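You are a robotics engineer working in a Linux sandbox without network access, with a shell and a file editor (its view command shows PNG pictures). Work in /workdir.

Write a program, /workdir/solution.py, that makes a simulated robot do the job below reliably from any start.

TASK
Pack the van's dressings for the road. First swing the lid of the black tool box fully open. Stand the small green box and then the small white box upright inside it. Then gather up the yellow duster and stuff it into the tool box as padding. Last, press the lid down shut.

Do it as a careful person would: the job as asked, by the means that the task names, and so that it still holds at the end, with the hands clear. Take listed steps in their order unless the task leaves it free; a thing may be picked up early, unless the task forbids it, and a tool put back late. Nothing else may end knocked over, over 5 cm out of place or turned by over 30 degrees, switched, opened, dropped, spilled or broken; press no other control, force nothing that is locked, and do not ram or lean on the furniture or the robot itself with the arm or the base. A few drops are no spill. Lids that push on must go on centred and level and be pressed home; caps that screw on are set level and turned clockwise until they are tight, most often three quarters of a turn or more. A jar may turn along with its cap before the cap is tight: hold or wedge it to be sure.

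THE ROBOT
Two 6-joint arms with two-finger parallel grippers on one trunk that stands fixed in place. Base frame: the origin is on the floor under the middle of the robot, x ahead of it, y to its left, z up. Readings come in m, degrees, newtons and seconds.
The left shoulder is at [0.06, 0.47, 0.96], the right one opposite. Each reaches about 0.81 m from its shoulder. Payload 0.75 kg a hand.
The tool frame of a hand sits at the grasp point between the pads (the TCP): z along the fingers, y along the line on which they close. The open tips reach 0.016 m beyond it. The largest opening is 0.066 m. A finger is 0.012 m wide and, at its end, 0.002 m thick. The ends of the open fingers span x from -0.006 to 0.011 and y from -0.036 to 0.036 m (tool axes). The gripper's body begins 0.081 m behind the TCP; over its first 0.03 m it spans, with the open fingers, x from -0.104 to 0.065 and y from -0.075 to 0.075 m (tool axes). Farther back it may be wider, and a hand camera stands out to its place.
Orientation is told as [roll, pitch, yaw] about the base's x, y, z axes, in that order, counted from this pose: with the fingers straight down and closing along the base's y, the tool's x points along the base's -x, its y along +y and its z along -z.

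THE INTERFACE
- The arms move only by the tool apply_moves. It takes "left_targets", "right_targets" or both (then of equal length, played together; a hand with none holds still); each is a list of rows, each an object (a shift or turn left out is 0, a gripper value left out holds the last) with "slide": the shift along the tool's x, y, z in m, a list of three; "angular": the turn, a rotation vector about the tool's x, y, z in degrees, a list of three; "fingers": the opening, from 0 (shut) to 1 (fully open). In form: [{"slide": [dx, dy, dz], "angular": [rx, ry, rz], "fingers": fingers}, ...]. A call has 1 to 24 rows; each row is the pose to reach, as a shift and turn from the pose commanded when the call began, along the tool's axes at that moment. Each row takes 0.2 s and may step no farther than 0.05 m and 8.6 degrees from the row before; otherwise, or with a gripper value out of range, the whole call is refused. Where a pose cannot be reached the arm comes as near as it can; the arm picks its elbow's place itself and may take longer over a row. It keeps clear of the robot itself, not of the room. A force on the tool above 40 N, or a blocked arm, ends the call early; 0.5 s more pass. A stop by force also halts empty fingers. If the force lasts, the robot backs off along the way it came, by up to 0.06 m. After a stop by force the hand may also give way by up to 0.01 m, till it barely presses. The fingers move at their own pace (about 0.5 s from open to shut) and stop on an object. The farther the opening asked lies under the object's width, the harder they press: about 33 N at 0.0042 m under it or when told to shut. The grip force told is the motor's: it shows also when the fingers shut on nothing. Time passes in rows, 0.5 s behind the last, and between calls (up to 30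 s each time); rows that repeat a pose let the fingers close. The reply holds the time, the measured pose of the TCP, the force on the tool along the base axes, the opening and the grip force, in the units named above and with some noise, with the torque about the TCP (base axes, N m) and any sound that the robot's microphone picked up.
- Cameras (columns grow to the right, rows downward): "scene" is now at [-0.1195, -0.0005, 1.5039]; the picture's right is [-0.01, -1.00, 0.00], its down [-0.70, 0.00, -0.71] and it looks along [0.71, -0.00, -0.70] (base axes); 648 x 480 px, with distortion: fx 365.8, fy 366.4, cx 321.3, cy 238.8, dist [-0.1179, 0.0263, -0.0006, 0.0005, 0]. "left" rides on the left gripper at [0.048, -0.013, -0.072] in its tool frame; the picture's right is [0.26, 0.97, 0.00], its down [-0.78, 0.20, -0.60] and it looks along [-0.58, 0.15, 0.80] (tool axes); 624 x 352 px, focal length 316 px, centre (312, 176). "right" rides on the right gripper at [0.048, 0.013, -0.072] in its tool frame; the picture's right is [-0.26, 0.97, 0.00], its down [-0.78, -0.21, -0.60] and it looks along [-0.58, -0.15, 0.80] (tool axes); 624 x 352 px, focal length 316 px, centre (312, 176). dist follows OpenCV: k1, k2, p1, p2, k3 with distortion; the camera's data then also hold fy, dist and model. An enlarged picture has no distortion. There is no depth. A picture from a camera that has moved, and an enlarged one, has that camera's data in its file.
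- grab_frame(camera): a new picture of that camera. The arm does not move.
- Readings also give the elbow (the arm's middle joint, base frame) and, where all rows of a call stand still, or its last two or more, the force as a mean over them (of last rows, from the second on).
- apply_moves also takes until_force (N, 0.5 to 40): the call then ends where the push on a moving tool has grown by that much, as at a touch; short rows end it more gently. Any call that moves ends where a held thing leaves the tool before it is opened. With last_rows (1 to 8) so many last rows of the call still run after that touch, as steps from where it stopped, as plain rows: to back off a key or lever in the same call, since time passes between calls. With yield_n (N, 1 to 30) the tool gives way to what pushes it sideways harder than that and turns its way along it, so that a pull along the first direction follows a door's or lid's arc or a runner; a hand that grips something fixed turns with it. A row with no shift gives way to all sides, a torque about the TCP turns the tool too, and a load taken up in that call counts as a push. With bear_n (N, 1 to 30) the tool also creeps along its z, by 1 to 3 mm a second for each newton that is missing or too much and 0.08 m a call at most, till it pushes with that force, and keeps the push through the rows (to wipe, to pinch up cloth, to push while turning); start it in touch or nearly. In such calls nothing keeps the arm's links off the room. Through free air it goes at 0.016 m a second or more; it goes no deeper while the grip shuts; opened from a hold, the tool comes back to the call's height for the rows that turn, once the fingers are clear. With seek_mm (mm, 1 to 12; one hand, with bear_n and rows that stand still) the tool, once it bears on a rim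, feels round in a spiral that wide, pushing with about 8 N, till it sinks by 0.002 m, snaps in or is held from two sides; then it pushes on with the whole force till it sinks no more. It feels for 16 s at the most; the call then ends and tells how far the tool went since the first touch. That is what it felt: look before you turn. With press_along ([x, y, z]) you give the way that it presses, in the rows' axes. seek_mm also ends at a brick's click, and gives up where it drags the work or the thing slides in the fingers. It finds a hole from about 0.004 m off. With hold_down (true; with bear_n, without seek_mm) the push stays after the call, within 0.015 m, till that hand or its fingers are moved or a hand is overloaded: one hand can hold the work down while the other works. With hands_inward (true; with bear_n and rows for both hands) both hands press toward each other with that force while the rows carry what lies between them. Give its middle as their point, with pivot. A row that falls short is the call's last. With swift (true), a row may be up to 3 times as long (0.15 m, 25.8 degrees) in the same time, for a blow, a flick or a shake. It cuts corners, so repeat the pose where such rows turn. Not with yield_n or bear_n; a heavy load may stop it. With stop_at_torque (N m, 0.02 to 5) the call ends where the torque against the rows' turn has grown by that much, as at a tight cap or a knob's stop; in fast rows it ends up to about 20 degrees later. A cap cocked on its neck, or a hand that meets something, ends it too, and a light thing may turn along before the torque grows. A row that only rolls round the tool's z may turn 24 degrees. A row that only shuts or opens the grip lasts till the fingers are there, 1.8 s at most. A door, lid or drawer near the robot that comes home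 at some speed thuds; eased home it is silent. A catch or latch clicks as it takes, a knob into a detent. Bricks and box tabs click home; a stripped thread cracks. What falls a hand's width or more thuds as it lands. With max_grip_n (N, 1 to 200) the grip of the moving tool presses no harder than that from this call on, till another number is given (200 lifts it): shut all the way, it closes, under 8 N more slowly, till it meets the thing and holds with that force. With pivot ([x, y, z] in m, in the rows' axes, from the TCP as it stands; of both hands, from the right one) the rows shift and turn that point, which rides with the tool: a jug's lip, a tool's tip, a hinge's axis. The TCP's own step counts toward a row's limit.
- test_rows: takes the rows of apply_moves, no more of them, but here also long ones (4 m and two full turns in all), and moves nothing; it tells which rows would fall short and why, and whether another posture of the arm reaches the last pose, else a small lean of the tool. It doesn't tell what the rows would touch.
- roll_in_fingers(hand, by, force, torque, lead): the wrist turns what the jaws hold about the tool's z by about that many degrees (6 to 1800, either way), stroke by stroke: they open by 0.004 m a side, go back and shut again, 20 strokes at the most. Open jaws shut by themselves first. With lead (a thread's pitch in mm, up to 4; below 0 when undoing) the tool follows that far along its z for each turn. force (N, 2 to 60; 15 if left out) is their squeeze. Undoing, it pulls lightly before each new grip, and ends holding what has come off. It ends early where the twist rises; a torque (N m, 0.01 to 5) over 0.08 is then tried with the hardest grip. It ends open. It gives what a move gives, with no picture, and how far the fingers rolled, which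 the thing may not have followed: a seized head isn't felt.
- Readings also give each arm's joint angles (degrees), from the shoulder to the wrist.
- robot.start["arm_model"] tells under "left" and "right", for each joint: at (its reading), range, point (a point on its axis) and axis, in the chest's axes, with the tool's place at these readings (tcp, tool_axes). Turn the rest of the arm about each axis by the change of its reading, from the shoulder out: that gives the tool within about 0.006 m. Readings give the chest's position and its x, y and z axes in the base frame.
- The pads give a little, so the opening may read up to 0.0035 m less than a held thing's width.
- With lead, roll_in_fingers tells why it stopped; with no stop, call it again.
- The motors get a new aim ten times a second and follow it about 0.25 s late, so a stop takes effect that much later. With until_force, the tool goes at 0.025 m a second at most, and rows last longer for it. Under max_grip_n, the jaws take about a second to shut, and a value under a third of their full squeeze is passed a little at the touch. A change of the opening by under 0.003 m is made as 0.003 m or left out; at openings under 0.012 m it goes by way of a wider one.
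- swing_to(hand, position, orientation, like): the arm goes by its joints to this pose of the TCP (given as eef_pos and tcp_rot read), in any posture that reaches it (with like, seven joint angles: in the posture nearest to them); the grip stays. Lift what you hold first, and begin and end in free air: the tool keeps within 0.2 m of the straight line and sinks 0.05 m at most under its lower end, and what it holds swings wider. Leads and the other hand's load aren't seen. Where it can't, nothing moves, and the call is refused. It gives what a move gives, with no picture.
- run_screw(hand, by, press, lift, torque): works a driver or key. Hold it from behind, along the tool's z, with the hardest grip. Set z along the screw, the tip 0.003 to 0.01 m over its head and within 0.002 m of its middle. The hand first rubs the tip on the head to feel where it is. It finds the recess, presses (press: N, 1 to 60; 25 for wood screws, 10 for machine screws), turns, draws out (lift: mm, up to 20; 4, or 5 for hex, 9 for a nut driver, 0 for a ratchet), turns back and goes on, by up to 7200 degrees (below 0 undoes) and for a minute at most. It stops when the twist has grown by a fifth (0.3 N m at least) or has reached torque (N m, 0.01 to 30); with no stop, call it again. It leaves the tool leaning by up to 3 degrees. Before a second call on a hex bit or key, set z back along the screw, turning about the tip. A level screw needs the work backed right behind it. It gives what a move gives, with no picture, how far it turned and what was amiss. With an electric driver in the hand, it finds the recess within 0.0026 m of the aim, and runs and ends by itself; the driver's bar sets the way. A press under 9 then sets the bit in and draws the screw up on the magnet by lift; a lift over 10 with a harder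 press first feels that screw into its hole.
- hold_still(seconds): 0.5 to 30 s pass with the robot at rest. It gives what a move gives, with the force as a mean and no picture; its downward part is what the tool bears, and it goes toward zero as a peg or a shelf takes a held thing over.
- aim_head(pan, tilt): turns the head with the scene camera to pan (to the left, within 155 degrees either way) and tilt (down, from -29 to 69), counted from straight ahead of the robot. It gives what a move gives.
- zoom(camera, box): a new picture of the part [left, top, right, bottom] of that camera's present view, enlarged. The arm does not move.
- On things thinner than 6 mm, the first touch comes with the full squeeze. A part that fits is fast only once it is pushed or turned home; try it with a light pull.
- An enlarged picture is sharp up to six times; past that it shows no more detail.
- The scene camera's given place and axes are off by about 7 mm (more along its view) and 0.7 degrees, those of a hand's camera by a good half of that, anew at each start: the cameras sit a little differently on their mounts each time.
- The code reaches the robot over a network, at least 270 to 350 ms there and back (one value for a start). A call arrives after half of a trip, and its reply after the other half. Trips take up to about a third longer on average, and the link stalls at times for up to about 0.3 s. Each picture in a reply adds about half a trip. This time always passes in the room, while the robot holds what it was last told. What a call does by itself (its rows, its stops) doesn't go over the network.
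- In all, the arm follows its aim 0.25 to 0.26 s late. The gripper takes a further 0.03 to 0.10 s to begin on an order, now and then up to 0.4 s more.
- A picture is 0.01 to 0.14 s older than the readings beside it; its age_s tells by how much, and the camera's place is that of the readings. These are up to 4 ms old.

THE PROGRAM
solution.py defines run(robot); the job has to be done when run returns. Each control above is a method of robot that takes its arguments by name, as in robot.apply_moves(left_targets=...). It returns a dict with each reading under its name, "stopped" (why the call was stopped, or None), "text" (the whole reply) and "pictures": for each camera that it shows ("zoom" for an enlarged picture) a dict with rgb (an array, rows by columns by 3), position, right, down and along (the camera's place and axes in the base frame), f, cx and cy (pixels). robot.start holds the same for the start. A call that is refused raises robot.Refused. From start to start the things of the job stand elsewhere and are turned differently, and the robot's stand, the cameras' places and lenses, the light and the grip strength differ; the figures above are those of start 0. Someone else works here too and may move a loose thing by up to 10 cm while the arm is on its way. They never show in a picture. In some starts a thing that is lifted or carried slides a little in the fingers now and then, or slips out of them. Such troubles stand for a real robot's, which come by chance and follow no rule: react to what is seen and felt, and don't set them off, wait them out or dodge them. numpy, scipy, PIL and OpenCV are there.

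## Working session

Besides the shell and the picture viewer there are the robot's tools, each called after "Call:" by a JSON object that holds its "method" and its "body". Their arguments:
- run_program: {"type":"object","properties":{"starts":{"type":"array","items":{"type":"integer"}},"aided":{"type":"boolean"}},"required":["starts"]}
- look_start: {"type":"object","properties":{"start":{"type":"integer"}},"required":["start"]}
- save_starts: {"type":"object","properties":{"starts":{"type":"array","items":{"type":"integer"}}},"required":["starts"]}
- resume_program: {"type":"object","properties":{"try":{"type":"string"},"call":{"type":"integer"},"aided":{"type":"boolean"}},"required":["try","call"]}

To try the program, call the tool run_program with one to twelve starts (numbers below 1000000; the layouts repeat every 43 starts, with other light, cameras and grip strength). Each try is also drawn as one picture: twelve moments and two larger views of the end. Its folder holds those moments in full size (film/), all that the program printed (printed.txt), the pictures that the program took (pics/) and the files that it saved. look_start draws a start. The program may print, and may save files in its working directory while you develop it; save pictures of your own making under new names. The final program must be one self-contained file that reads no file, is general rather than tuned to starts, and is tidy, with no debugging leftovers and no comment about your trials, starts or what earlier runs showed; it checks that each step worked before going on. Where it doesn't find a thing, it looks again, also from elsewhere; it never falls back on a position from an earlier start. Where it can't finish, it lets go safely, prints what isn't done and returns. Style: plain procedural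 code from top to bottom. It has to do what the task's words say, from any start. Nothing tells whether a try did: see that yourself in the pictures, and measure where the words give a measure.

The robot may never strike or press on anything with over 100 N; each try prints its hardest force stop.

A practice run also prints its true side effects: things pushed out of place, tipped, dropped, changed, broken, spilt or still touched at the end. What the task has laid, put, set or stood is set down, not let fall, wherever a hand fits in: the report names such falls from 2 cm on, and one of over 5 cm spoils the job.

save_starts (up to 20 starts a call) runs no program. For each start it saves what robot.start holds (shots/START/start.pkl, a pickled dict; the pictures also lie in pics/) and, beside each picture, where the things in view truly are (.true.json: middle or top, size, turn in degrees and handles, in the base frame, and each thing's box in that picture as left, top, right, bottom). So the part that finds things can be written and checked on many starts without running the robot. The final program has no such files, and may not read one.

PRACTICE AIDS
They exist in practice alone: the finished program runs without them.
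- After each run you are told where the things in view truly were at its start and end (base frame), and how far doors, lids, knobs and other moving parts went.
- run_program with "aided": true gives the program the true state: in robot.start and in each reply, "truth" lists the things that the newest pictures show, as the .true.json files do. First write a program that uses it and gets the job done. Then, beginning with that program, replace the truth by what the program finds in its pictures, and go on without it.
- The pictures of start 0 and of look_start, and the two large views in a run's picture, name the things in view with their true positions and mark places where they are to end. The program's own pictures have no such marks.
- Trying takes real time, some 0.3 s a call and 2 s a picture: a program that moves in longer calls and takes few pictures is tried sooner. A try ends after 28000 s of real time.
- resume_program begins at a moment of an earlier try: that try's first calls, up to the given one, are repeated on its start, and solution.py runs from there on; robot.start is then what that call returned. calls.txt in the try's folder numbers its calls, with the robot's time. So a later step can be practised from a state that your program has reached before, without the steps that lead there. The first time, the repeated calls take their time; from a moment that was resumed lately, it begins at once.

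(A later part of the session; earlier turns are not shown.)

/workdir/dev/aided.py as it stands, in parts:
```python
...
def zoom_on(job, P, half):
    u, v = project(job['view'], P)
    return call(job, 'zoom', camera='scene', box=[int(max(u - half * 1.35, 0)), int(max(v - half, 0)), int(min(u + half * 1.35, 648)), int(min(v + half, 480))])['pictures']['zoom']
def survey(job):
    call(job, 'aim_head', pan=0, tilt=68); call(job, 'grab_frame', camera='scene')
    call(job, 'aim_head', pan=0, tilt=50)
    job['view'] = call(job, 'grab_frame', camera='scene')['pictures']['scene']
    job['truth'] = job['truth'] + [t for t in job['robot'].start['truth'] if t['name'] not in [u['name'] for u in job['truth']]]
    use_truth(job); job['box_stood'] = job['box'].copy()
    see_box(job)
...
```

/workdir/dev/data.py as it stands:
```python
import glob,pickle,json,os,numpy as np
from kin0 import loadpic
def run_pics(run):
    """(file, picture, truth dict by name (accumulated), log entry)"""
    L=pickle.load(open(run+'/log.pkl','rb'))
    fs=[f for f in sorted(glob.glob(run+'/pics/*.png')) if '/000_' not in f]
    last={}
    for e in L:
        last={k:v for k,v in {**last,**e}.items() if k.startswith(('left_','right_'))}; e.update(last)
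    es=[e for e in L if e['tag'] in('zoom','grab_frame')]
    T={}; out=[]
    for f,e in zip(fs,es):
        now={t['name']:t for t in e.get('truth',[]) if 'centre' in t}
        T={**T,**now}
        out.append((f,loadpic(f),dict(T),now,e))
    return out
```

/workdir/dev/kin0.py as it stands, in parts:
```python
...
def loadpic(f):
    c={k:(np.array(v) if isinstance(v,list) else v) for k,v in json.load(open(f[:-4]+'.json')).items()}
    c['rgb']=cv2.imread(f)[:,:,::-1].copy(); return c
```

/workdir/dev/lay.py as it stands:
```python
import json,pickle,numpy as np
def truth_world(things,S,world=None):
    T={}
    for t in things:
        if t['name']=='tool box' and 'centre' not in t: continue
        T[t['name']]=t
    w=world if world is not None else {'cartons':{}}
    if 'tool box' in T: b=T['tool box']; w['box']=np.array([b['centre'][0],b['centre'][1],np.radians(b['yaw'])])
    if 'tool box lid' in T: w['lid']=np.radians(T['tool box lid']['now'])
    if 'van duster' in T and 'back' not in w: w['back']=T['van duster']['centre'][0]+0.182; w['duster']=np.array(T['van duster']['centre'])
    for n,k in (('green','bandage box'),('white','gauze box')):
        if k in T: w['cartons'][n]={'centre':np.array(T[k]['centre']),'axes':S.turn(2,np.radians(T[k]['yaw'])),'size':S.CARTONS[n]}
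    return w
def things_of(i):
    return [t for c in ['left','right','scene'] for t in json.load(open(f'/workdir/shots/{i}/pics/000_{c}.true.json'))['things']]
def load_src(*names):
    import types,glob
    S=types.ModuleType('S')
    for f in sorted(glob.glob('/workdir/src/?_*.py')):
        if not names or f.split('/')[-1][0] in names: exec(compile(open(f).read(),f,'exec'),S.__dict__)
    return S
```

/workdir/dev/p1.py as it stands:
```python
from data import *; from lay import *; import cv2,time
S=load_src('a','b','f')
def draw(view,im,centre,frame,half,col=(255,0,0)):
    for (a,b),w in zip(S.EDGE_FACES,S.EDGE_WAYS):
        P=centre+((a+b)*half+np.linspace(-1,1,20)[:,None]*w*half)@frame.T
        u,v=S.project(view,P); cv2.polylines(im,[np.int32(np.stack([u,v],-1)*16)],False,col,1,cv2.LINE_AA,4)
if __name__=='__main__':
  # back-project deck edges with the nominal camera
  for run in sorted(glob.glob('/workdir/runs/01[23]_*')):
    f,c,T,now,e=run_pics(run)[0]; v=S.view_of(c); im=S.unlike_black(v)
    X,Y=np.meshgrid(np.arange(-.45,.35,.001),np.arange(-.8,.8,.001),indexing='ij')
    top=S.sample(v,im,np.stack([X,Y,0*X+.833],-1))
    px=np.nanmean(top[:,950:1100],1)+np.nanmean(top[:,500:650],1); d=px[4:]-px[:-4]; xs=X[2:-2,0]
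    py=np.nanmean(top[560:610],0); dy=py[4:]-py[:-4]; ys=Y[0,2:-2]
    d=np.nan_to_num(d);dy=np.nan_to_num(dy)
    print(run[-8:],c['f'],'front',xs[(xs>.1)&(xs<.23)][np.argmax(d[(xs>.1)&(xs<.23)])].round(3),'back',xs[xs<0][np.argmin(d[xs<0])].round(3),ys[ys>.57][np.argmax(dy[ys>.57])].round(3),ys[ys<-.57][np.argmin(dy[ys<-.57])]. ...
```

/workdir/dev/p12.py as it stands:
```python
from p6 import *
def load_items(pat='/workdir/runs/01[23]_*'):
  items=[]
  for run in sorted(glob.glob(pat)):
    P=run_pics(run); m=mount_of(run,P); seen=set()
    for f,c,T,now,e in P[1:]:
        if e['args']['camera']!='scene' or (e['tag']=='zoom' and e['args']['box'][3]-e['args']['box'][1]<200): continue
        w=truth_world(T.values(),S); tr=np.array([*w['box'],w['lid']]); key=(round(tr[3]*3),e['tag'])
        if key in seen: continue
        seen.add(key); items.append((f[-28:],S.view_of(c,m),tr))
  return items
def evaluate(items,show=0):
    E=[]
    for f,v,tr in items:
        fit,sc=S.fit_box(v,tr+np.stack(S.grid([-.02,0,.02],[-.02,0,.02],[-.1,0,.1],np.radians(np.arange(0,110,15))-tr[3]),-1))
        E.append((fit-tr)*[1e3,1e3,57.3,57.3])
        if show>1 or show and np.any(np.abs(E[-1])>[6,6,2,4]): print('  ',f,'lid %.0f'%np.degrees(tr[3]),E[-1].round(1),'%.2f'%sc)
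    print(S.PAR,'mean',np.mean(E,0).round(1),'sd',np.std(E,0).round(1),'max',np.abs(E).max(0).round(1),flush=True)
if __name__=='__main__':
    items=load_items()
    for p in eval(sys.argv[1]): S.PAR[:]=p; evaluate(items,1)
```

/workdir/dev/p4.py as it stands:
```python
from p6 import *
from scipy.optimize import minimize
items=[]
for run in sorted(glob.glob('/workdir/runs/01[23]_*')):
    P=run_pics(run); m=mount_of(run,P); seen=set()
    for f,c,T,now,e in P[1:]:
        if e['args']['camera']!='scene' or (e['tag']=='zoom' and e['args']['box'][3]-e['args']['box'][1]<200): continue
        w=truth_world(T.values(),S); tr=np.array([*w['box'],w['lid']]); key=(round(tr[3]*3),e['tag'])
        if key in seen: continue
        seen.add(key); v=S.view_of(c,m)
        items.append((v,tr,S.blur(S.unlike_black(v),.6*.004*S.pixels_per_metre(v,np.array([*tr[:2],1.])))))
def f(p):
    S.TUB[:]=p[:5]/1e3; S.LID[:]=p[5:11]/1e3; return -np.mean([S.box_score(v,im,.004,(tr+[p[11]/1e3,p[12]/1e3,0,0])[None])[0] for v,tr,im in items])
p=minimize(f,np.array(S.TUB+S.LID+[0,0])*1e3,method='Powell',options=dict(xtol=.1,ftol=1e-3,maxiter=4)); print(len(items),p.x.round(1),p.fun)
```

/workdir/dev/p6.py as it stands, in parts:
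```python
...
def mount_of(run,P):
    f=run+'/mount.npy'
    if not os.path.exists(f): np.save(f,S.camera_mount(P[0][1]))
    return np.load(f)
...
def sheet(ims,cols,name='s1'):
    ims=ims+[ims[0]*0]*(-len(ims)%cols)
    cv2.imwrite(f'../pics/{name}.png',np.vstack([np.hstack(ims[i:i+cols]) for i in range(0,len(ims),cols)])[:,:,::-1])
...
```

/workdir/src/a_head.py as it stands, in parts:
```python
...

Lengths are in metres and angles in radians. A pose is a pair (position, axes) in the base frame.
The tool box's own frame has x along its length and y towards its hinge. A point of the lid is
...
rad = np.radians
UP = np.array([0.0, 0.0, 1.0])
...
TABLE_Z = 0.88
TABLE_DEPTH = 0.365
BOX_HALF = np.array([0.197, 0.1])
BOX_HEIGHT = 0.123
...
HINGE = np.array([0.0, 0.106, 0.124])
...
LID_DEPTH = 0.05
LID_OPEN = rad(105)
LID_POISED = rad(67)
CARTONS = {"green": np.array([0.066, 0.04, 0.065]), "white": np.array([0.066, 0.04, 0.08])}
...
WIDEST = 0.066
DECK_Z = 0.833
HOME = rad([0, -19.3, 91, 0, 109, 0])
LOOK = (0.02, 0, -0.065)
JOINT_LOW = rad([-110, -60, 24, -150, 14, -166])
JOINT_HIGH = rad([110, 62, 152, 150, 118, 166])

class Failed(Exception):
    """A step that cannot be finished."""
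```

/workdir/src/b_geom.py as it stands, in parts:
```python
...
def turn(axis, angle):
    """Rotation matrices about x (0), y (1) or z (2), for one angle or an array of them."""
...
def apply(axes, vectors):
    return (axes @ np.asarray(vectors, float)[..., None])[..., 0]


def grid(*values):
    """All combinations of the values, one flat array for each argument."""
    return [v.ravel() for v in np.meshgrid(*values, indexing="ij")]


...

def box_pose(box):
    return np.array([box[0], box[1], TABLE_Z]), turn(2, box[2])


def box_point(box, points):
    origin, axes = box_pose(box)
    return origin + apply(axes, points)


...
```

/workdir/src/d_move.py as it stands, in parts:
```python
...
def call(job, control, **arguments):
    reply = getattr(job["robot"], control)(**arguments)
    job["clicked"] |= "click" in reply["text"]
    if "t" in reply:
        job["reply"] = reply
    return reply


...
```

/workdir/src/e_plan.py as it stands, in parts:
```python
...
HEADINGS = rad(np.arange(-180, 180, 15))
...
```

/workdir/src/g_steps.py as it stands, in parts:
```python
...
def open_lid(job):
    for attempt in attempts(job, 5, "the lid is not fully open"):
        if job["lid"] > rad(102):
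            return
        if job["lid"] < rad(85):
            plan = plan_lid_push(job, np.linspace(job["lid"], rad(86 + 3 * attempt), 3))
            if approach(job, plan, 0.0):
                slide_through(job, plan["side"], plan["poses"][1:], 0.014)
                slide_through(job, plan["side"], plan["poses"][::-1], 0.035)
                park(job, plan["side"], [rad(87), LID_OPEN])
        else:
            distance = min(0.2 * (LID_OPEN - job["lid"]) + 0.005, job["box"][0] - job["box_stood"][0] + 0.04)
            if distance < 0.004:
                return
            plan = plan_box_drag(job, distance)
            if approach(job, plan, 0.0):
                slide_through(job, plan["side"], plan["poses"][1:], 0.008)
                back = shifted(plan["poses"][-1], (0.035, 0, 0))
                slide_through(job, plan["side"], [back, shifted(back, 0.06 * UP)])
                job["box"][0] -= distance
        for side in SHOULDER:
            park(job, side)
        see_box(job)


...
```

```bash
cd /workdir && sed -i 's/^PAR = .*/PAR = [1.05, 0.7, 4, 0.2, 0.006]/' src/f_see.py && cd dev && rm ../runs/*/mount.npy && python3 p4.py && python3 p6.py | grep zoom
```

```text
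50 [196.1 102.5 125.3  13.3  16.8 198.3   3.6 208.7  53.8  12.5  11.6   0.7
   1.3] -0.5395661880822374
_start0 /017_zoom green [2. 3. 0.] -1 [0. 0.] 0.94 1.2s
_start0 /017_zoom white [1. 2. 0.] -0 [0. 0.] 0.84 1.1s
start16 /017_zoom green [0. 2. 0.] -2 [0. 0.] 0.93 0.9s
start16 /017_zoom white [-0.  2.  0.] -1 [0. 0.] 0.87 1.1s
start23 /020_zoom green [2. 4. 0.] -1 [0. 0.] 0.90 0.7s
start23 /020_zoom white [1. 4. 0.] 2 [0. 0.] 0.78 0.8s
start26 /017_zoom green [ 5. -3.  0.] 0 [0. 0.] 0.91 0.7s
start26 /017_zoom white [ 5. -3.  0.] -1 [0. 0.] 0.81 1.0s
start30 /034_zoom green [1. 2. 0.] 1 [0. 0.] 0.88 1.1s
start30 /034_zoom white [0. 2. 0.] -0 [0. 0.] 0.86 0.9s
start31 /016_zoom green [2. 1. 0.] 1 [0. 0.] 0.91 1.1s
start31 /016_zoom white [3. 0. 0.] 3 [0. 0.] 0.84 1.1s
start33 /018_zoom green [3. 1. 0.] -3 [0. 0.] 0.88 1.2s
start33 /018_zoom white [2. 1. 0.] 1 [0. 0.] 0.83 1.1s
start42 /019_zoom green [ 1. -1.  0.] 0 [0. 0.] 0.92 1.2s
start42 /019_zoom white [ 2. -1.  0.] 0 [0. 0.] 0.89 1.1s
_start6 /019_zoom green [-117. -296.    0.] 80 [0. 0.] 0.34 1.2s
_start6 /019_zoom white [0. 2. 0.] 2 [0. 0.] 0.85 1.1s
_start8 /020_zoom green [ 6. -1.  0.] -1 [0. 0.] 0.75 0.9s
_start8 /020_zoom white [ 3. -0.  0.] 1 [0. 0.] 0.79 1.2s
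```

```bash
cd /workdir && cat > src/f_see.py <<'E'


# ---------------------------------------------------------------- measuring in pictures

EDGE_FACES = np.array([(a * np.eye(3)[i - 2], b * np.eye(3)[i - 1])
                       for i in range(3) for a in (-1, 1) for b in (-1, 1)])
EDGE_WAYS = np.repeat(np.eye(3), 4, 0)


def view_of(picture, mount=np.zeros(6)):
    """A picture with its camera's pose, set right by a shift and a turn along the camera's own axes."""
    axes = np.stack([picture[key] for key in ("right", "down", "along")], -1)
    return {**picture, "position": picture["position"] + axes @ mount[:3],
            "axes": axes @ Rotation.from_rotvec(mount[3:]).as_matrix()}


def project(view, points):
    x, y, z = np.moveaxis((np.float32(points) - np.float32(view["position"])) @ np.float32(view["axes"]), -1, 0)
    x, y = x / np.maximum(z, 0.01), y / np.maximum(z, 0.01)
    if "dist" in view:
        k1, k2, p1, p2 = map(float, view["dist"][:4])
        r = x * x + y * y
        bulge = 1 + r * (k1 + r * k2) + 2 * (p1 * y + p2 * x)
        x, y = x * bulge + p2 * r, y * bulge + p1 * r
    return float(view["cx"]) + float(view["f"]) * x, float(view["cy"]) + float(view.get("fy", view["f"])) * y


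def sample(view, image, points):
    """The image's values at points of the room; not a number where they lie outside it."""
    u, v = (np.float32(c).reshape(len(points), -1) for c in project(view, points))
    values = cv2.remap(np.asarray(image, np.float32), u, v, cv2.INTER_LINEAR, borderValue=(np.nan,) * 4)
    return values.reshape(points.shape[:-1] + image.shape[2:])


def pixels_per_metre(view, point):
    return view["f"] / max((point - view["position"]) @ view["axes"][:, 2], 0.08)


def blur(image, pixels):
    return cv2.GaussianBlur(np.float32(image), (0, 0), max(pixels, 0.5))


def wipe(image, pixels):
    """The image without its dark specks and lines of up to that radius."""
    return cv2.morphologyEx(image, cv2.MORPH_CLOSE,
                            cv2.getStructuringElement(cv2.MORPH_ELLIPSE, (2 * max(round(pixels), 1) + 1,) * 2))


def balanced(view):
    """The logarithms of red, green and blue, counted from the picture's white."""
    levels = np.log(blur(view["rgb"], 0.5) + 10)
    least = levels.min(-1)
    return levels - np.median(levels[least >= np.percentile(least, 88)], 0)


def unlike_black(view):
    """An image that is 0 on dark grey things and 1 on light or coloured ones."""
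    levels = balanced(view)
    colour = np.maximum(np.ptp(blur(levels, 1), axis=-1) - 0.1, 0)
    return wipe(np.clip((levels.max(-1) + 4 * colour + 1.05) / 0.7, 0, 1), 2)


def pale_yellow(view):
    red, green, blue = np.moveaxis(blur(balanced(view), 1), -1, 0)
    return (np.abs(red - green - 0.04) < 0.1) & (np.abs(green - blue - 0.58) < 0.28) & (green > -1.6)


def edge_points(view, cuboids, reach, radius=0.0, count=12):
    """For rows of cuboids with rounded edges: points just inside and just outside each edge,
    each edge's apparent length, and how many of its two faces are turned to the camera."""
    centres, frames, half = cuboids
    first, second = EDGE_FACES[:, 0], EDGE_FACES[:, 1]
    radius = np.reshape(radius, (-1, 1))
    middles, ways = (first + second) * (half - radius), EDGE_WAYS * half
    eye = (view["position"] - centres)[:, None] @ frames - middles
    a, b = (eye * first).sum(-1, keepdims=True), (eye * second).sum(-1, keepdims=True)
    outward = np.sign(a) * (a * second - b * first) / np.hypot(a, b)
    to_room = np.swapaxes(frames, -1, -2)
    runs = np.float32(np.linspace(-0.85, 0.85, count)[:, None] * (ways @ to_room)[:, :, None])
    inner, outer = (runs + np.float32(centres[:, None] + (middles + (radius + s) * outward) @ to_room)[:, :, None]
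                    for s in (-reach, reach))
    lengths = 2 * ways.sum(-1) * np.hypot(a, b)[..., 0] / np.linalg.norm(eye, axis=-1)
    return inner, outer, lengths, (a[..., 0] > 0) * 1 + (b[..., 0] > 0)


def first_hit(view, cuboids, points):
    """What part of the way to each point a ray from the camera goes before it meets the cuboid."""
    centres, frames, half = (np.float32(part) for part in cuboids)
    eye = (np.float32(view["position"]) - centres)[..., None, :] @ frames
    rays = (np.float32(points) - np.float32(view["position"])).reshape(len(points), -1, 3) @ frames + 1e-9
    middle, span = -eye / rays, half / np.abs(rays)
    enter, leave = (functools.reduce(pick, np.moveaxis(middle + s * span, -1, 0))
                    for pick, s in ((np.maximum, -1), (np.minimum, 1)))
    return np.where((enter < leave) & (leave > 0), enter, np.inf).reshape(points.shape[:-1])


def outline_score(view, image, cuboids, reach, radius=0.0, count=12, beside=None):
    """The length of outline along which the image rises outwards, less a part of the rest."""
    inner, outer, lengths, faces = edge_points(view, cuboids, reach, radius, count)
    support = np.nan_to_num(sample(view, image, outer) - sample(view, image, inner) - 0.2)
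    if beside is not None:
        support *= np.isinf(first_hit(view, (*beside[:2], beside[2] + 0.006), outer))
    return (support.mean(-1) * lengths * (faces == 1)).sum(-1)


def peaks(trials, scores, apart, count):
    """The best trials that differ from each other."""
    found = []
    for _ in range(count):
        found.append(trials[np.argmax(scores)])
        scores = np.where(np.all(np.abs(trials - found[-1]) < apart, -1), -np.inf, scores)
    return found


def refine(score, guess, spread, rounds):
    """Climb to a score's peak by drawing trials round the best ones so far."""
    rng = np.random.default_rng(0)
    shape = np.diag(spread) ** 2
    for _ in range(rounds):
        trials = rng.multivariate_normal(guess, shape, 160)
        best = trials[np.argsort(-score(trials))[:16]]
        shape = 0.3 * shape + 0.7 * (best - guess).T @ (best - guess) / len(best)
        guess = best.mean(0)
    return guess, score(guess[None])[0]


def mount_score(view, image, reach, mounts):
    """How well the deck's outline fits a picture if the camera is off by each of these shifts and turns."""
    undo = view["axes"] @ Rotation.from_rotvec(-mounts[:, 3:]).as_matrix() @ view["axes"].T
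    centres = view["position"] + apply(undo, DECK_MIDDLE - view["position"] - mounts[:, :3] @ view["axes"].T)
    return (outline_score(view, image, (centres, undo, DECK_HALF), reach, count=60)
            - 0.002 * ((mounts / MOUNT_ERROR) ** 2).sum(-1))


def camera_mount(view):
    """How the scene camera is off its given pose, from the robot's own deck."""
    mount = np.zeros(6)
    for reach, spread in ((0.012, 1), (0.003, 0.5)):
        image = blur(unlike_black(view), 0.6 * reach * pixels_per_metre(view, DECK_MIDDLE))
        mount = refine(functools.partial(mount_score, view, image, reach), mount, spread * MOUNT_ERROR, 25)[0]
    return mount


def table_back(view):
    """The x of the table's far edge, where its light top ends."""
    x, y = np.meshgrid(np.arange(0.15, 1.0, 0.001), np.arange(-0.45, 0.7, 0.01), indexing="ij")
    levels = sample(view, balanced(view)[..., 1], np.stack([x, y, 0 * x + TABLE_Z], -1))
    light = np.nan_to_num(np.clip((levels + 1.3) / 0.8, 0, 1))
    top = ndimage.uniform_filter1d(light, 61, 0, origin=30)
    fall = np.maximum(light[:-8] - light[8:], 0) * top[4:-4] ** 2
    return x[4 + np.argmax(blur(fall, 2).sum(1)), 0]


def box_cuboids(trials):
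    """Tub and lid of tool boxes given as rows of (x, y, yaw, lid angle)."""
    feet = np.column_stack([trials[:, :2], np.full(len(trials), TABLE_Z)])
    frames = turn(2, trials[:, 2])
    lids = frames @ turn(0, -trials[:, 3])
    tub, lid = (np.array([*(BOX_HALF + 0.0015), height / 2]) for height in (BOX_HEIGHT, LID_DEPTH + 0.003))
    return ((feet + UP * tub[2], frames, tub),
            (feet + apply(frames, HINGE) + apply(lids, [0, -HINGE[1], lid[2]]), lids, lid))


def box_score(view, image, reach, trials):
    tub, lid = box_cuboids(trials)
    rise = EDGE_FACES[:, :, 2].sum(-1)
    return (outline_score(view, image, tub, reach, 0.014 * (rise <= 0), beside=lid)
            + outline_score(view, image, lid, reach, 0.012 * (rise >= 0), beside=tub)
            - np.abs(trials[:, 3] - np.clip(trials[:, 3], 0, LID_OPEN + 0.05)))


def fit_box(view, trials):
    """The tool box that best fits a picture's dark outline, from rough trials, and its score."""
    scale = pixels_per_metre(view, np.array([*trials[:, :2].mean(0), TABLE_Z + BOX_HEIGHT]))
    rough, fair, fine = (functools.partial(box_score, view, blur(unlike_black(view), 0.6 * reach * scale), reach)
                         for reach in (0.022, 0.008, 0.003))
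    scores = np.concatenate([rough(part) for part in np.array_split(trials, len(trials) // 2000 + 1)])
    spread = np.array([0.015, 0.015, 0.08, 0.1])
    fits = [refine(fair, guess, spread, 7) for guess in peaks(trials, scores, 5 * spread, 5)]
    return refine(fine, max(fits, key=lambda fit: fit[1])[0], 0.25 * spread, 12)


def carton_images(view, name, scale):
    """The picture with its print wiped off and the named carton's marks as a fourth colour,
    and how much the surroundings of each place look like that carton."""
    levels = balanced(view)
    plain = wipe(levels, 0.002 * scale)
    red, green, blue = np.moveaxis(levels, -1, 0)
    paint = np.clip((np.minimum(green - red, 2 * (green - blue)) - 0.2) / 0.2, 0, 1) * (green > -2.1)
    paper = (plain[..., 1] > -1.1) & (np.ptp(plain, axis=-1) < 0.25)
    ink = np.clip((plain[..., 1] - green - 0.05) / 0.2, 0, 1) * paper
    near_paint, near_ink = np.minimum(3 * blur(paint, 0.008 * scale), 1), np.minimum(9 * blur(ink, 0.005 * scale), 1)
    if name == "green":
        near_ink *= np.minimum(3 * blur(near_paint, 0.01 * scale), 1)
        return np.dstack([plain, paint]), np.maximum(near_paint, near_ink)
    return np.dstack([plain, ink]), near_ink * blur(paper, 0.002 * scale) - near_paint


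def carton_cuboids(size, trials):
    """Cartons given as rows of (x, y, z, yaw, lean about x, lean about y)."""
    return trials[:, :3], turn(0, trials[:, 4]) @ turn(1, trials[:, 5]) @ turn(2, trials[:, 3]), size / 2


def carton_likeness(view, likeness, size, trials):
    centres, frames, half = carton_cuboids(size, trials)
    inside = 0.7 * half * np.array(list(itertools.product((-1, 0, 1), repeat=3)))
    return np.nan_to_num(sample(view, likeness, centres[:, None] + inside @ np.swapaxes(frames, -1, -2))).mean(-1)


def carton_score(view, plain, likeness, size, reach, trials):
    """How well cartons' edges and faces match a picture; parts behind dark things count a little."""
    inner, outer, lengths, faces = edge_points(view, carton_cuboids(size, trials), reach)
    inner, outer = (sample(view, plain, points).reshape(-1, 12, 3, 4, 4).mean(-2) for points in (inner, outer))
    step = np.tanh(np.abs(outer - inner)[..., :3].mean(-1) / 0.12) - outer[..., 3] * (faces == 1)[..., None]
    hidden = ~(inner[..., 1] > -1.7) | np.isnan(step)
    weights = lengths * (faces > 0)
    edges = (np.where(hidden, 0.3, step).mean(-1) * weights).sum(-1) / weights.sum(-1)
    afloat = trials[:, 2] - size[2] / 2 - ground(trials[:, 0])
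    doubt = (afloat / 0.1) ** 2 + (trials[:, 4:] ** 2).sum(-1)
    return 0.5 * edges + 0.5 * carton_likeness(view, likeness, size, trials) - doubt


def fit_carton(view, name, size, point, span, loose):
    """The carton of that size which best fits a picture within a span of a point, and its score.
    A loose fit lets it lean and float, as it seems to do for a hand's camera."""
    scale = pixels_per_metre(view, point)
    plain, likeness = carton_images(view, name, scale)
    rough, fine = (functools.partial(carton_score, view, blur(plain, 0.5 * reach * scale), likeness, size, reach)
                   for reach in (0.004, 0.0016))
    x, y = grid(*(np.arange(middle - span, middle + span, 0.01) for middle in point[:2]))
    places = np.column_stack([x, y, ground(x) + size[2] / 2, 0 * x, 0 * x, 0 * x])
    x, y, yaw = grid(np.linspace(-0.018, 0.018, 7), np.linspace(-0.018, 0.018, 7), rad(np.arange(0, 180, 15)))
    trials = np.vstack([place + np.column_stack([x, y, 0 * x, yaw, 0 * x, 0 * x])
                        for place in peaks(places, carton_likeness(view, likeness, size, places), 0.03, 4)])
    spread = np.array([0.004, 0.004, 0.006 * loose, 0.1, 0.04 * loose, 0.04 * loose])
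    guesses = peaks(trials, rough(trials), [0.008, 0.008, 0.02, 0.3, 1, 1], 5)
    fit, score = max((refine(fine, guess, spread, 10) for guess in guesses), key=lambda fit: fit[1])
    top = fit[:3] + carton_cuboids(size, fit[None])[1][0, :, 2] * size[2] / 2
    return {"centre": top - UP * size[2] / 2, "axes": turn(2, fit[3]), "size": size}, score


# ---------------------------------------------------------------- looking

def look(job, camera):
    picture = call(job, "grab_frame", camera=camera)["pictures"][camera]
    return view_of(picture, job["mount"] * (camera == "scene"))


def zoom_on(job, point, span):
    """An enlarged scene picture round a point, which spans about that length from top to bottom."""
    whole = np.array(job["view"]["rgb"].shape[1::-1])
    half = whole / 2 * min(span * pixels_per_metre(job["view"], point) / whole[1], 1)
    middle = np.clip(project(job["view"], point), half, whole - half)
    reply = call(job, "zoom", camera="scene", box=[round(v) for v in (*(middle - half), *(middle + half))])
    return view_of(reply["pictures"]["zoom"], job["mount"])


def find_box(job):
    """Search the whole table for the tool box, turning the head if it is not in sight."""
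    for pan, tilt in ((0, 50), (0, 42), (20, 50), (-20, 50)):
        call(job, "aim_head", pan=pan, tilt=tilt)
        view = job["view"] = look(job, "scene")
        job["back"] = table_back(view)
        trials = np.stack(grid(job["back"] - np.arange(0.06, 0.34, 0.03), np.arange(-0.45, 0.6, 0.03), HEADINGS,
                               [0, LID_POISED, LID_OPEN]), -1)
        dark = sample(view, blur(unlike_black(view), 12), box_cuboids(trials)[0][0]) < 0.7
        fit, score = fit_box(view, trials[dark]) if dark.any() else (None, 0)
        if score > 0.2:
            job["box"], job["lid"] = fit[:3], fit[3]
            return
    raise Failed("the tool box is not in sight")


def see_box(job):
    """Measure the tool box and its lid anew; True if both are where they were thought to be."""
    before = np.array([*job["box"], job["lid"]])
    near = np.linspace(-0.12, 0.12, 9)
    trials = np.stack(grid(before[0] + near, before[1] + near, before[2] + rad([-30, -15, 0, 15, 30]),
                           rad(np.arange(0, 106, 15))), -1)
    fit, score = fit_box(zoom_on(job, box_point(job["box"], 0.15 * UP), 0.68), trials)
    if score > 0.1:
        job["box"], job["lid"] = fit[:3], fit[3]
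    else:
        find_box(job)
    return np.all(np.abs([*job["box"], job["lid"]] - before) < [0.015, 0.015, rad(6), rad(12)])


def hidden_by_box(job, view, points):
    tub, lid = box_cuboids(np.array([[*job["box"], job["lid"]]]))
    return np.minimum(first_hit(view, tub, points), first_hit(view, lid, points)) < 1


def table_places(job):
    return [np.array([job["back"] - TABLE_DEPTH / 2, y, TABLE_Z + 0.04]) for y in (-0.3, 0.1, 0.5)]


def spot_carton(job, name):
    """Look for a carton with the scene camera, first where it was last seen. True if it is plain to see."""
    last = [job["cartons"][name]["centre"]] if name in job["cartons"] else []
    best = 0.45
    for point in last + table_places(job) + [DECK_MIDDLE + (0.1, 0, 0.04)]:
        carton, score = fit_carton(zoom_on(job, point, 0.36), name, CARTONS[name], point, 0.24, loose=False)
        if score > best:
            job["cartons"][name], best = carton, score
        if score > 0.7:
            return True
    return False


def see_carton(job, name, side, point):
    """Measure a carton near a point with a hand's camera. None unless it is seen to stand there."""
    carton, score = fit_carton(look(job, side), name, CARTONS[name], point, 0.15, loose=True)
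    return carton if score > 0.65 else None


def find_duster(job):
    """The middle of what lies of the duster on the table or the deck, or None."""
    view = look(job, "scene")
    x, y = np.meshgrid(np.arange(0, job["back"], 0.005), np.arange(-0.6, 0.9, 0.005), indexing="ij")
    points = np.stack([x, y, ground(x)], -1)
    borne = (x > job["back"] - TABLE_DEPTH) | (x < DECK_MIDDLE[0] + DECK_HALF[0])
    cloth = (sample(view, pale_yellow(view), points) > 0.5) & borne & ~hidden_by_box(job, view, points)
    labels, count = ndimage.label(ndimage.binary_opening(cloth, iterations=2))
    patch = max((points[labels == k + 1] for k in range(count)), key=len, default=[])
    if len(patch) < 100:
        return None
    return patch[np.argmin(np.linalg.norm(patch - patch.mean(0), axis=-1))]


def survey(job):
    call(job, "aim_head", pan=0, tilt=68)
    job["mount"] = camera_mount(look(job, "scene"))
    find_box(job)
    see_box(job)
    job["box_stood"] = job["box"].copy()
    for name in CARTONS:
        spot_carton(job, name)
E
python3 - <<'E'
s=open('/workdir/src/a_head.py').read()
s=s.replace("DECK_Z = 0.833\n","DECK_Z = 0.833\nDECK_MIDDLE = np.array([-0.0315, 0.0, DECK_Z - 0.001])\nDECK_HALF = np.array([0.2095, 0.602, 0.001])\nMOUNT_ERROR = np.array([0.007, 0.007, 0.007, 0.012, 0.012, 0.012])\n")
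open('/workdir/src/a_head.py','w').write(s)
s=open('/workdir/src/b_geom.py').read()
s=s.replace("def box_pose(box):",'''def ground(x):
    """The height of what a thing at this x stands on: the robot's deck or the table."""
    return np.where(x < DECK_MIDDLE[0] + DECK_HALF[0], DECK_Z, TABLE_Z)


def box_pose(box):''')
open('/workdir/src/b_geom.py','w').write(s)
s=open('/workdir/dev/p1.py').read()
s=s.replace("load_src('a','b','f')","load_src()"); open('/workdir/dev/p1.py','w').write(s)
s=open('/workdir/dev/p6.py').read()
s=s.replace("S.camera_mount(P[0][1])","S.camera_mount(S.view_of(P[0][1]))"); open('/workdir/dev/p6.py','w').write(s)
s=open('/workdir/dev/p12.py').read()
s=s.replace("S.PAR,","").replace("for p in eval(sys.argv[1]): S.PAR[:]=p; evaluate(items,1)","evaluate(items,1)"); open('/workdir/dev/p12.py','w').write(s)
E
cat > dev/p10.py <<'E'
from p6 import *
for i in range(int(sys.argv[1]),60,2):
    c=loadpic(f'/workdir/shots/{i}/pics/000_scene.png'); w=truth_world(things_of(i),S); v=S.view_of(c); t=time.time()
    S.call=lambda *a,**k:{'pictures':{'scene':c}}
    job={'mount':np.zeros(6)}; sc=[]
    if not hasattr(S,'_fb'): S._fb=S.fit_box
    def fb(*a): r=S._fb(*a); sc.append(r[1]); return r
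    S.fit_box=fb
    S.find_box(job); e=np.array([*job['box'],job['lid']])-[*w['box'],w['lid']]; e[2]=(e[2]+np.pi)%(2*np.pi)-np.pi
    d=S.find_duster(job); cs=[]
    for n in S.CARTONS:
        k,s=S.fit_carton(v,n,S.CARTONS[n],S.table_places(job)[0],.24,False); cs.append('%3.0f/%.2f'%(np.linalg.norm(k['centre']-w['cartons'][n]['centre'])*1e3,s))
    print('%2d'%i,'back %3.0f'%((job['back']-w['back'])*1e3),(e*[1e3,1e3,57.3,57.3]).round(0).astype(int),'%.2f'%sc[0],'duster',((d-w['duster'])[:2]*1e3).astype(int),*cs,flush=True)
E
cd dev; rm ../runs/*/mount.npy; export OMP_NUM_THREADS=1; python3 p10.py 0 > /tmp/a & python3 p10.py 1 > /tmp/b; wait; paste /tmp/a /tmp/b; python3 p12.py
```

```text
 0 back   8 [-3 -2 -1 -1] 0.33 duster [-7  5]   8/0.85  12/0.59	 1 back  33 [ 3 -4  0  5] 0.21 duster [12 10]  18/0.61  26/0.56
 2 back   3 [-4  2  0 -2] 0.49 duster [-12  10]   4/0.82  27/0.71	 3 back  26 [-6 -2 -1 -1] 0.48 duster [17 10]   9/0.89   7/0.70
 4 back   2 [ 3 -3  0 -2] 0.32 duster [-17   0]   5/0.83  16/0.63	 5 back   2 [ 0 -8  0 -5] 0.35 duster [-32   0]   9/0.81  26/0.64
 6 back  -4 [-7  2  0  0] 0.32 duster [-7 -4]  19/0.51   7/0.64	 7 back  12 [-3  2  0  2] 0.74 duster [12 10]   3/0.79   2/0.51
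 8 back   6 [-4 -5  1 -2] 0.41 duster [-23  10]  25/0.68  16/0.53	 9 back  17 [  1 -12  -1  -2] 0.52 duster [-2  5]  10/0.73  10/0.60
10 back  -1 [ 4 -5  0 -2] 0.49 duster [-42  15]  13/0.79  10/0.50	11 back   9 [-5 -1  1  0] 0.59 duster [-8  0]   2/0.82   5/0.66
12 back  -6 [-1 -3  1  0] 0.64 duster [-7  0]   6/0.81  16/0.59	13 back   1 [ -5 -13  -1  -4] 0.47 duster [-8 -9]  11/0.80  20/0.53
	15 back  -4 [-20   8   1   1] 0.38 duster [-17   5]  16/0.83  12/0.78
   13_start26/pics/039_zoom.png lid 2 [ 0.3 -3.7  0.5  9. ] 0.37
   13_start31/pics/015_zoom.png lid 105 [ 6.8 -4.  -0.4 -0. ] 0.33
   013_start6/pics/007_zoom.png lid 68 [-8.9  3.6  0.2  0.5] 0.25
mean [-0.1  1.3  0.1  0.5] sd [2.  2.2 0.5 1.6] max [8.9 5.1 1.6 9. ]Traceback (most recent call last):
  File "/workdir/dev/p10.py", line 9, in <module>
    S.find_box(job); e=np.array([*job['box'],job['lid']])-[*w['box'],w['lid']]; e[2]=(e[2]+np.pi)%(2*np.pi)-np.pi
    ~~~~~~~~~~^^^^^
  File "/workdir/src/f_see.py", line 271, in find_box
    raise Failed("the tool box is not in sight")
S.Failed: the tool box is not in sight
Traceback (most recent call last):
  File "/workdir/dev/p10.py", line 9, in <module>
    S.find_box(job); e=np.array([*job['box'],job['lid']])-[*w['box'],w['lid']]; e[2]=(e[2]+np.pi)%(2*np.pi)-np.pi
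    ~~~~~~~~~~^^^^^
  File "/workdir/src/f_see.py", line 271, in find_box
    raise Failed("the tool box is not in sight")
S.Failed: the tool box is not in sight
```

```bash
cd /workdir/dev && cat > p13.py <<'E'
from p6 import *
ims=[]
for i in (1,3,14,17):
    c=loadpic(f'/workdir/shots/{i}/pics/000_scene.png'); w=truth_world(things_of(i),S); v=S.view_of(c)
    b=S.table_back(v); im=c['rgb'].copy(); print(i,b,w['back'])
    draw(v,im,np.array([b-.1825,.12,.88]),np.eye(3),np.array([.1825,.58,0]))
    ims+=[cv2.resize(k,(390,289),interpolation=cv2.INTER_AREA) for k in (im,np.dstack([np.uint8(255*S.unlike_black(v))]*3))]
sheet(ims,4)
E
python3 p13.py
```

```text
1 0.7380000000000005 0.7050000000000001
3 0.6310000000000004 0.605
14 0.3510000000000002 0.655
17 0.3790000000000002 0.7050000000000001
```

View /workdir/pics/s1.png

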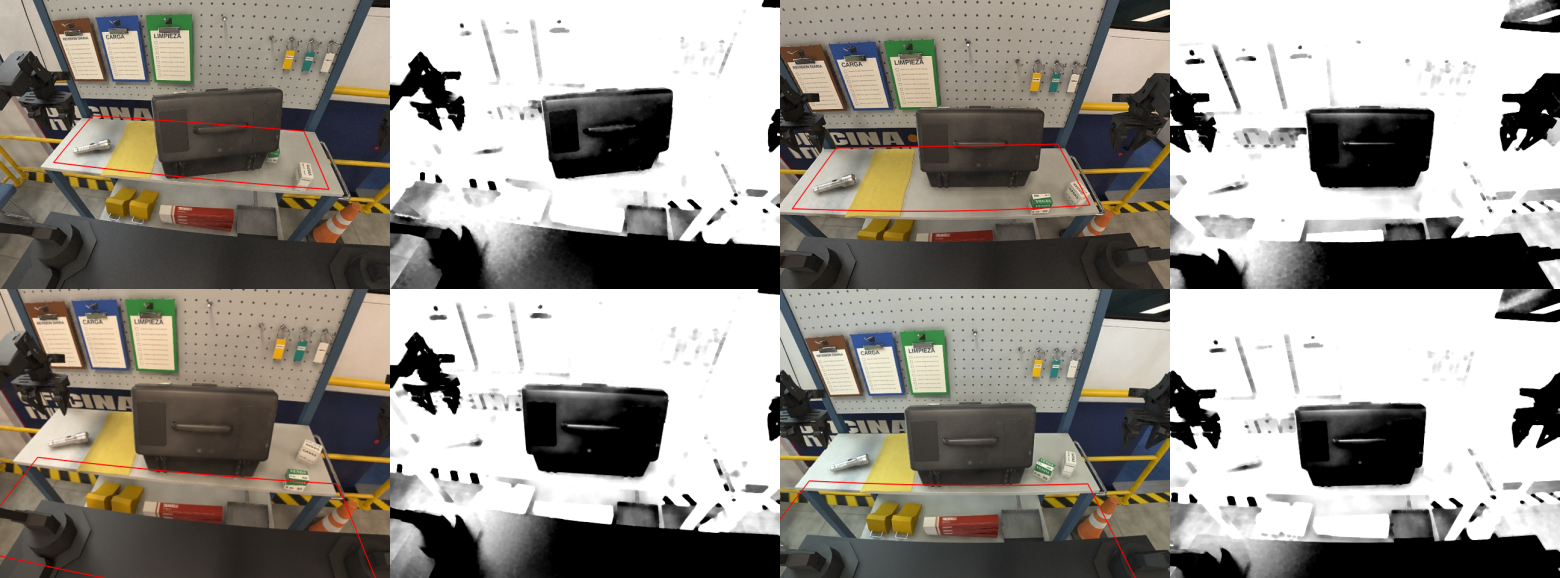

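```bash
cd /workdir && python3 - <<'E'
s=open('src/f_see.py').read()
s=s.replace('''    """An image that is 0 on dark grey things and 1 on light or coloured ones."""
    levels = balanced(view)
    colour = np.maximum(np.ptp(blur(levels, 1), axis=-1) - 0.1, 0)
''','''    """An image that is 0 on black things and 1 on light, blue or green ones."""
    levels = balanced(view)
    colour = np.maximum(blur(levels[..., 1:].max(-1) - levels[..., 0], 1) - 0.08, 0)
''')
s=s.replace('''    top = ndimage.uniform_filter1d(light, 61, 0, origin=30)
    fall = np.maximum(light[:-8] - light[8:], 0) * top[4:-4] ** 2
''','''    top = ndimage.uniform_filter1d(light, 301, 0, mode="constant", origin=150)
    fall = np.maximum(light[:-8] - light[8:], 0) * top[:-8] ** 8
''')
open('src/f_see.py','w').write(s)
E
cd dev; rm ../runs/*/mount.npy; export OMP_NUM_THREADS=1; python3 p10.py 0 > /tmp/a & python3 p10.py 1 > /tmp/b; wait; paste /tmp/a /tmp/b; python3 p12.py; python3 - <<'E'
from lay import *
for i in range(43):
    T={t['name']:t for t in things_of(i)}; d=round(T['kiosk key']['centre'][0]-T['van duster']['centre'][0],3) if 'kiosk key' in T else None
    print(d,end=' ')
E
```

```text
 0 back   9 [-4 -2 -1 -1] 0.33 duster [-7  5]   8/0.85  12/0.58	
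 2 back   3 [-4  2  0 -2] 0.48 duster [-12  15]   4/0.82  27/0.71	
 4 back   3 [ 2 -2  0 -1] 0.33 duster [-17   0]   5/0.83  17/0.63	
 6 back  -4 [-7  2  0  0] 0.33 duster [-7 -4]  19/0.51   7/0.64	
 8 back   6 [-4 -6  0 -2] 0.47 duster [-23  10]  25/0.68  16/0.53	
10 back  14 [ 4 -5  0 -3] 0.48 duster [-37  15]  13/0.79  10/0.50	
12 back  -6 [-2 -3  1  0] 0.71 duster [-7  0]   6/0.81  16/0.59	
14 back  31 [16 -7  0 -2] 0.53 duster [12 15]  14/0.81  29/0.57	
16 back   5 [-5  3  0  2] 0.70 duster [-2 15]   4/0.79   5/0.61	
18 back  -9 [-13  13   1   1] 0.77 duster [-17  40]  17/0.92  16/0.72	
20 back -13 [-14 -17   1  -3] 0.49 duster [-27  -4]  15/0.73  10/0.55	
22 back  21 [14  5  0  0] 0.43 duster [22  5]  17/0.81  18/0.70	
24 back  17 [13 12 -1 -1] 0.48 duster [-12  35]  21/0.80  20/0.68	
26 back -22 [-16  -1  -1   1] 0.21 duster [-27  15]  22/0.73  20/0.41	
28 back  16 [ 7  4  1 -1] 0.69 duster [ 7 15]  11/0.82  13/0.72	
30 back  29 [ 0 -3 -1 -1] 0.64 duster [17 -4]   2/0.83   5/0.71	
32 back  -8 [-20  10  -1   0] 0.70 duster [-12  15]  28/0.81  19/0.58	
34 back   5 [-2  8  0 -5] 0.45 duster [-22  30]   9/0.68  38/0.43	
36 back  26 [3 1 0 1] 0.37 duster [17  0]   5/0.77   6/0.64	
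38 back   7 [-2  6  0  2] 0.75 duster [ 2 15]   4/0.77  41/0.66	
40 back  38 [25 16  0 -1] 0.46 duster [17 35]  32/0.82  32/0.41	
42 back  25 [ 1  0 -1  0] 0.73 duster [17  5]   5/0.85   7/0.63	
44 back  21 [ 8  6  0 -2] 0.51 duster [ 7 25]   7/0.53  17/0.39	
46 back  -3 [-13 -11   0  -8] 0.21 duster [-12 -19]  10/0.86   9/0.67	
48 back  14 [ 2 -4 -1 -3] 0.51 duster [-17  15]   1/0.87  13/0.68	
50 back -15 [-13 -12   1   1] 0.69 duster [-12 -14]  15/0.82  19/0.50	
52 back   4 [-4 -1 -1 -7] 0.43 duster [-17  10]   8/0.78   5/0.73	
54 back  10 [ 7 -1  0 -2] 0.55 duster [2 0]   8/0.82  18/0.63	
56 back   8 [-2 15 -1  4] 0.38 duster [-13  15]  13/0.80  10/0.72	
58 back  36 [ 3  1 -1  0] 0.47 duster [22 15]   8/0.85  10/0.78	
   12_start2/pics/006_scene.png lid 68 [-4.2  6.   0.9 -4.5] 0.47
   012_start2/pics/007_zoom.png lid 68 [-4.6  5.5  1.  -4.6] 0.49
   012_start2/pics/017_zoom.png lid 105 [-4.   7.   0.7 -0.8] 0.34
   12_start2/pics/072_scene.png lid 105 [-4.   7.   0.4 -1.2] 0.35
   012_start2/pics/108_zoom.png lid -0 [-3.9  6.3  1.1  0.2] 0.37
   13_start16/pics/016_zoom.png lid 105 [-6.3  4.9 -0.   6.3] 0.61
   13_start23/pics/019_zoom.png lid 105 [-5.   1.1  0.7  6.2] 0.69
mean [-2.2  2.8  0.2  0.1] sd [2.  2.3 0.5 1.8] max [6.3 7.  1.2 6.3]
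0.168 0.168 0.168 0.168 0.168 0.168 0.168 0.168 0.168 0.168 0.168 0.168 0.168 0.168 0.168 0.168 0.168 0.168 0.168 0.168 0.168 0.168 0.168 None 0.168 0.168 0.168 0.168 0.168 0.168 0.168 0.168 0.168 None None 0.168 0.168 0.168 0.168 0.168 0.168 0.168 0.168 Traceback (most recent call last):
  File "/workdir/dev/p10.py", line 9, in <module>
    S.find_box(job); e=np.array([*job['box'],job['lid']])-[*w['box'],w['lid']]; e[2]=(e[2]+np.pi)%(2*np.pi)-np.pi
    ~~~~~~~~~~^^^^^
  File "/workdir/src/f_see.py", line 271, in find_box
    raise Failed("the tool box is not in sight")
S.Failed: the tool box is not in sight
```

```bash
cd /workdir/dev && cat > p13.py <<'E'
from p6 import *
ims=[]
for i in (1,30,42,58):
    c=loadpic(f'/workdir/shots/{i}/pics/000_scene.png'); w=truth_world(things_of(i),S); v=S.view_of(c)
    b=S.table_back(v); print(i,b,w['back'])
    x,y=np.meshgrid(np.arange(.15,.9,.002),np.arange(-.6,.8,.002),indexing='ij')
    im=np.uint8(np.nan_to_num(S.sample(v,c['rgb'],np.stack([x,y,0*x+.88],-1))))
    im[int((b-.15)/.002),::3]=(255,0,0); im[int((w['back']-.15)/.002),::3]=(0,255,0); ims.append(im[::-1,::-1])
sheet(ims,2)
E
python3 p13.py
```

```text
1 0.7380000000000005 0.7050000000000001
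30 0.5840000000000004 0.5549999999999999
42 0.6300000000000004 0.605
58 0.6410000000000005 0.605
```

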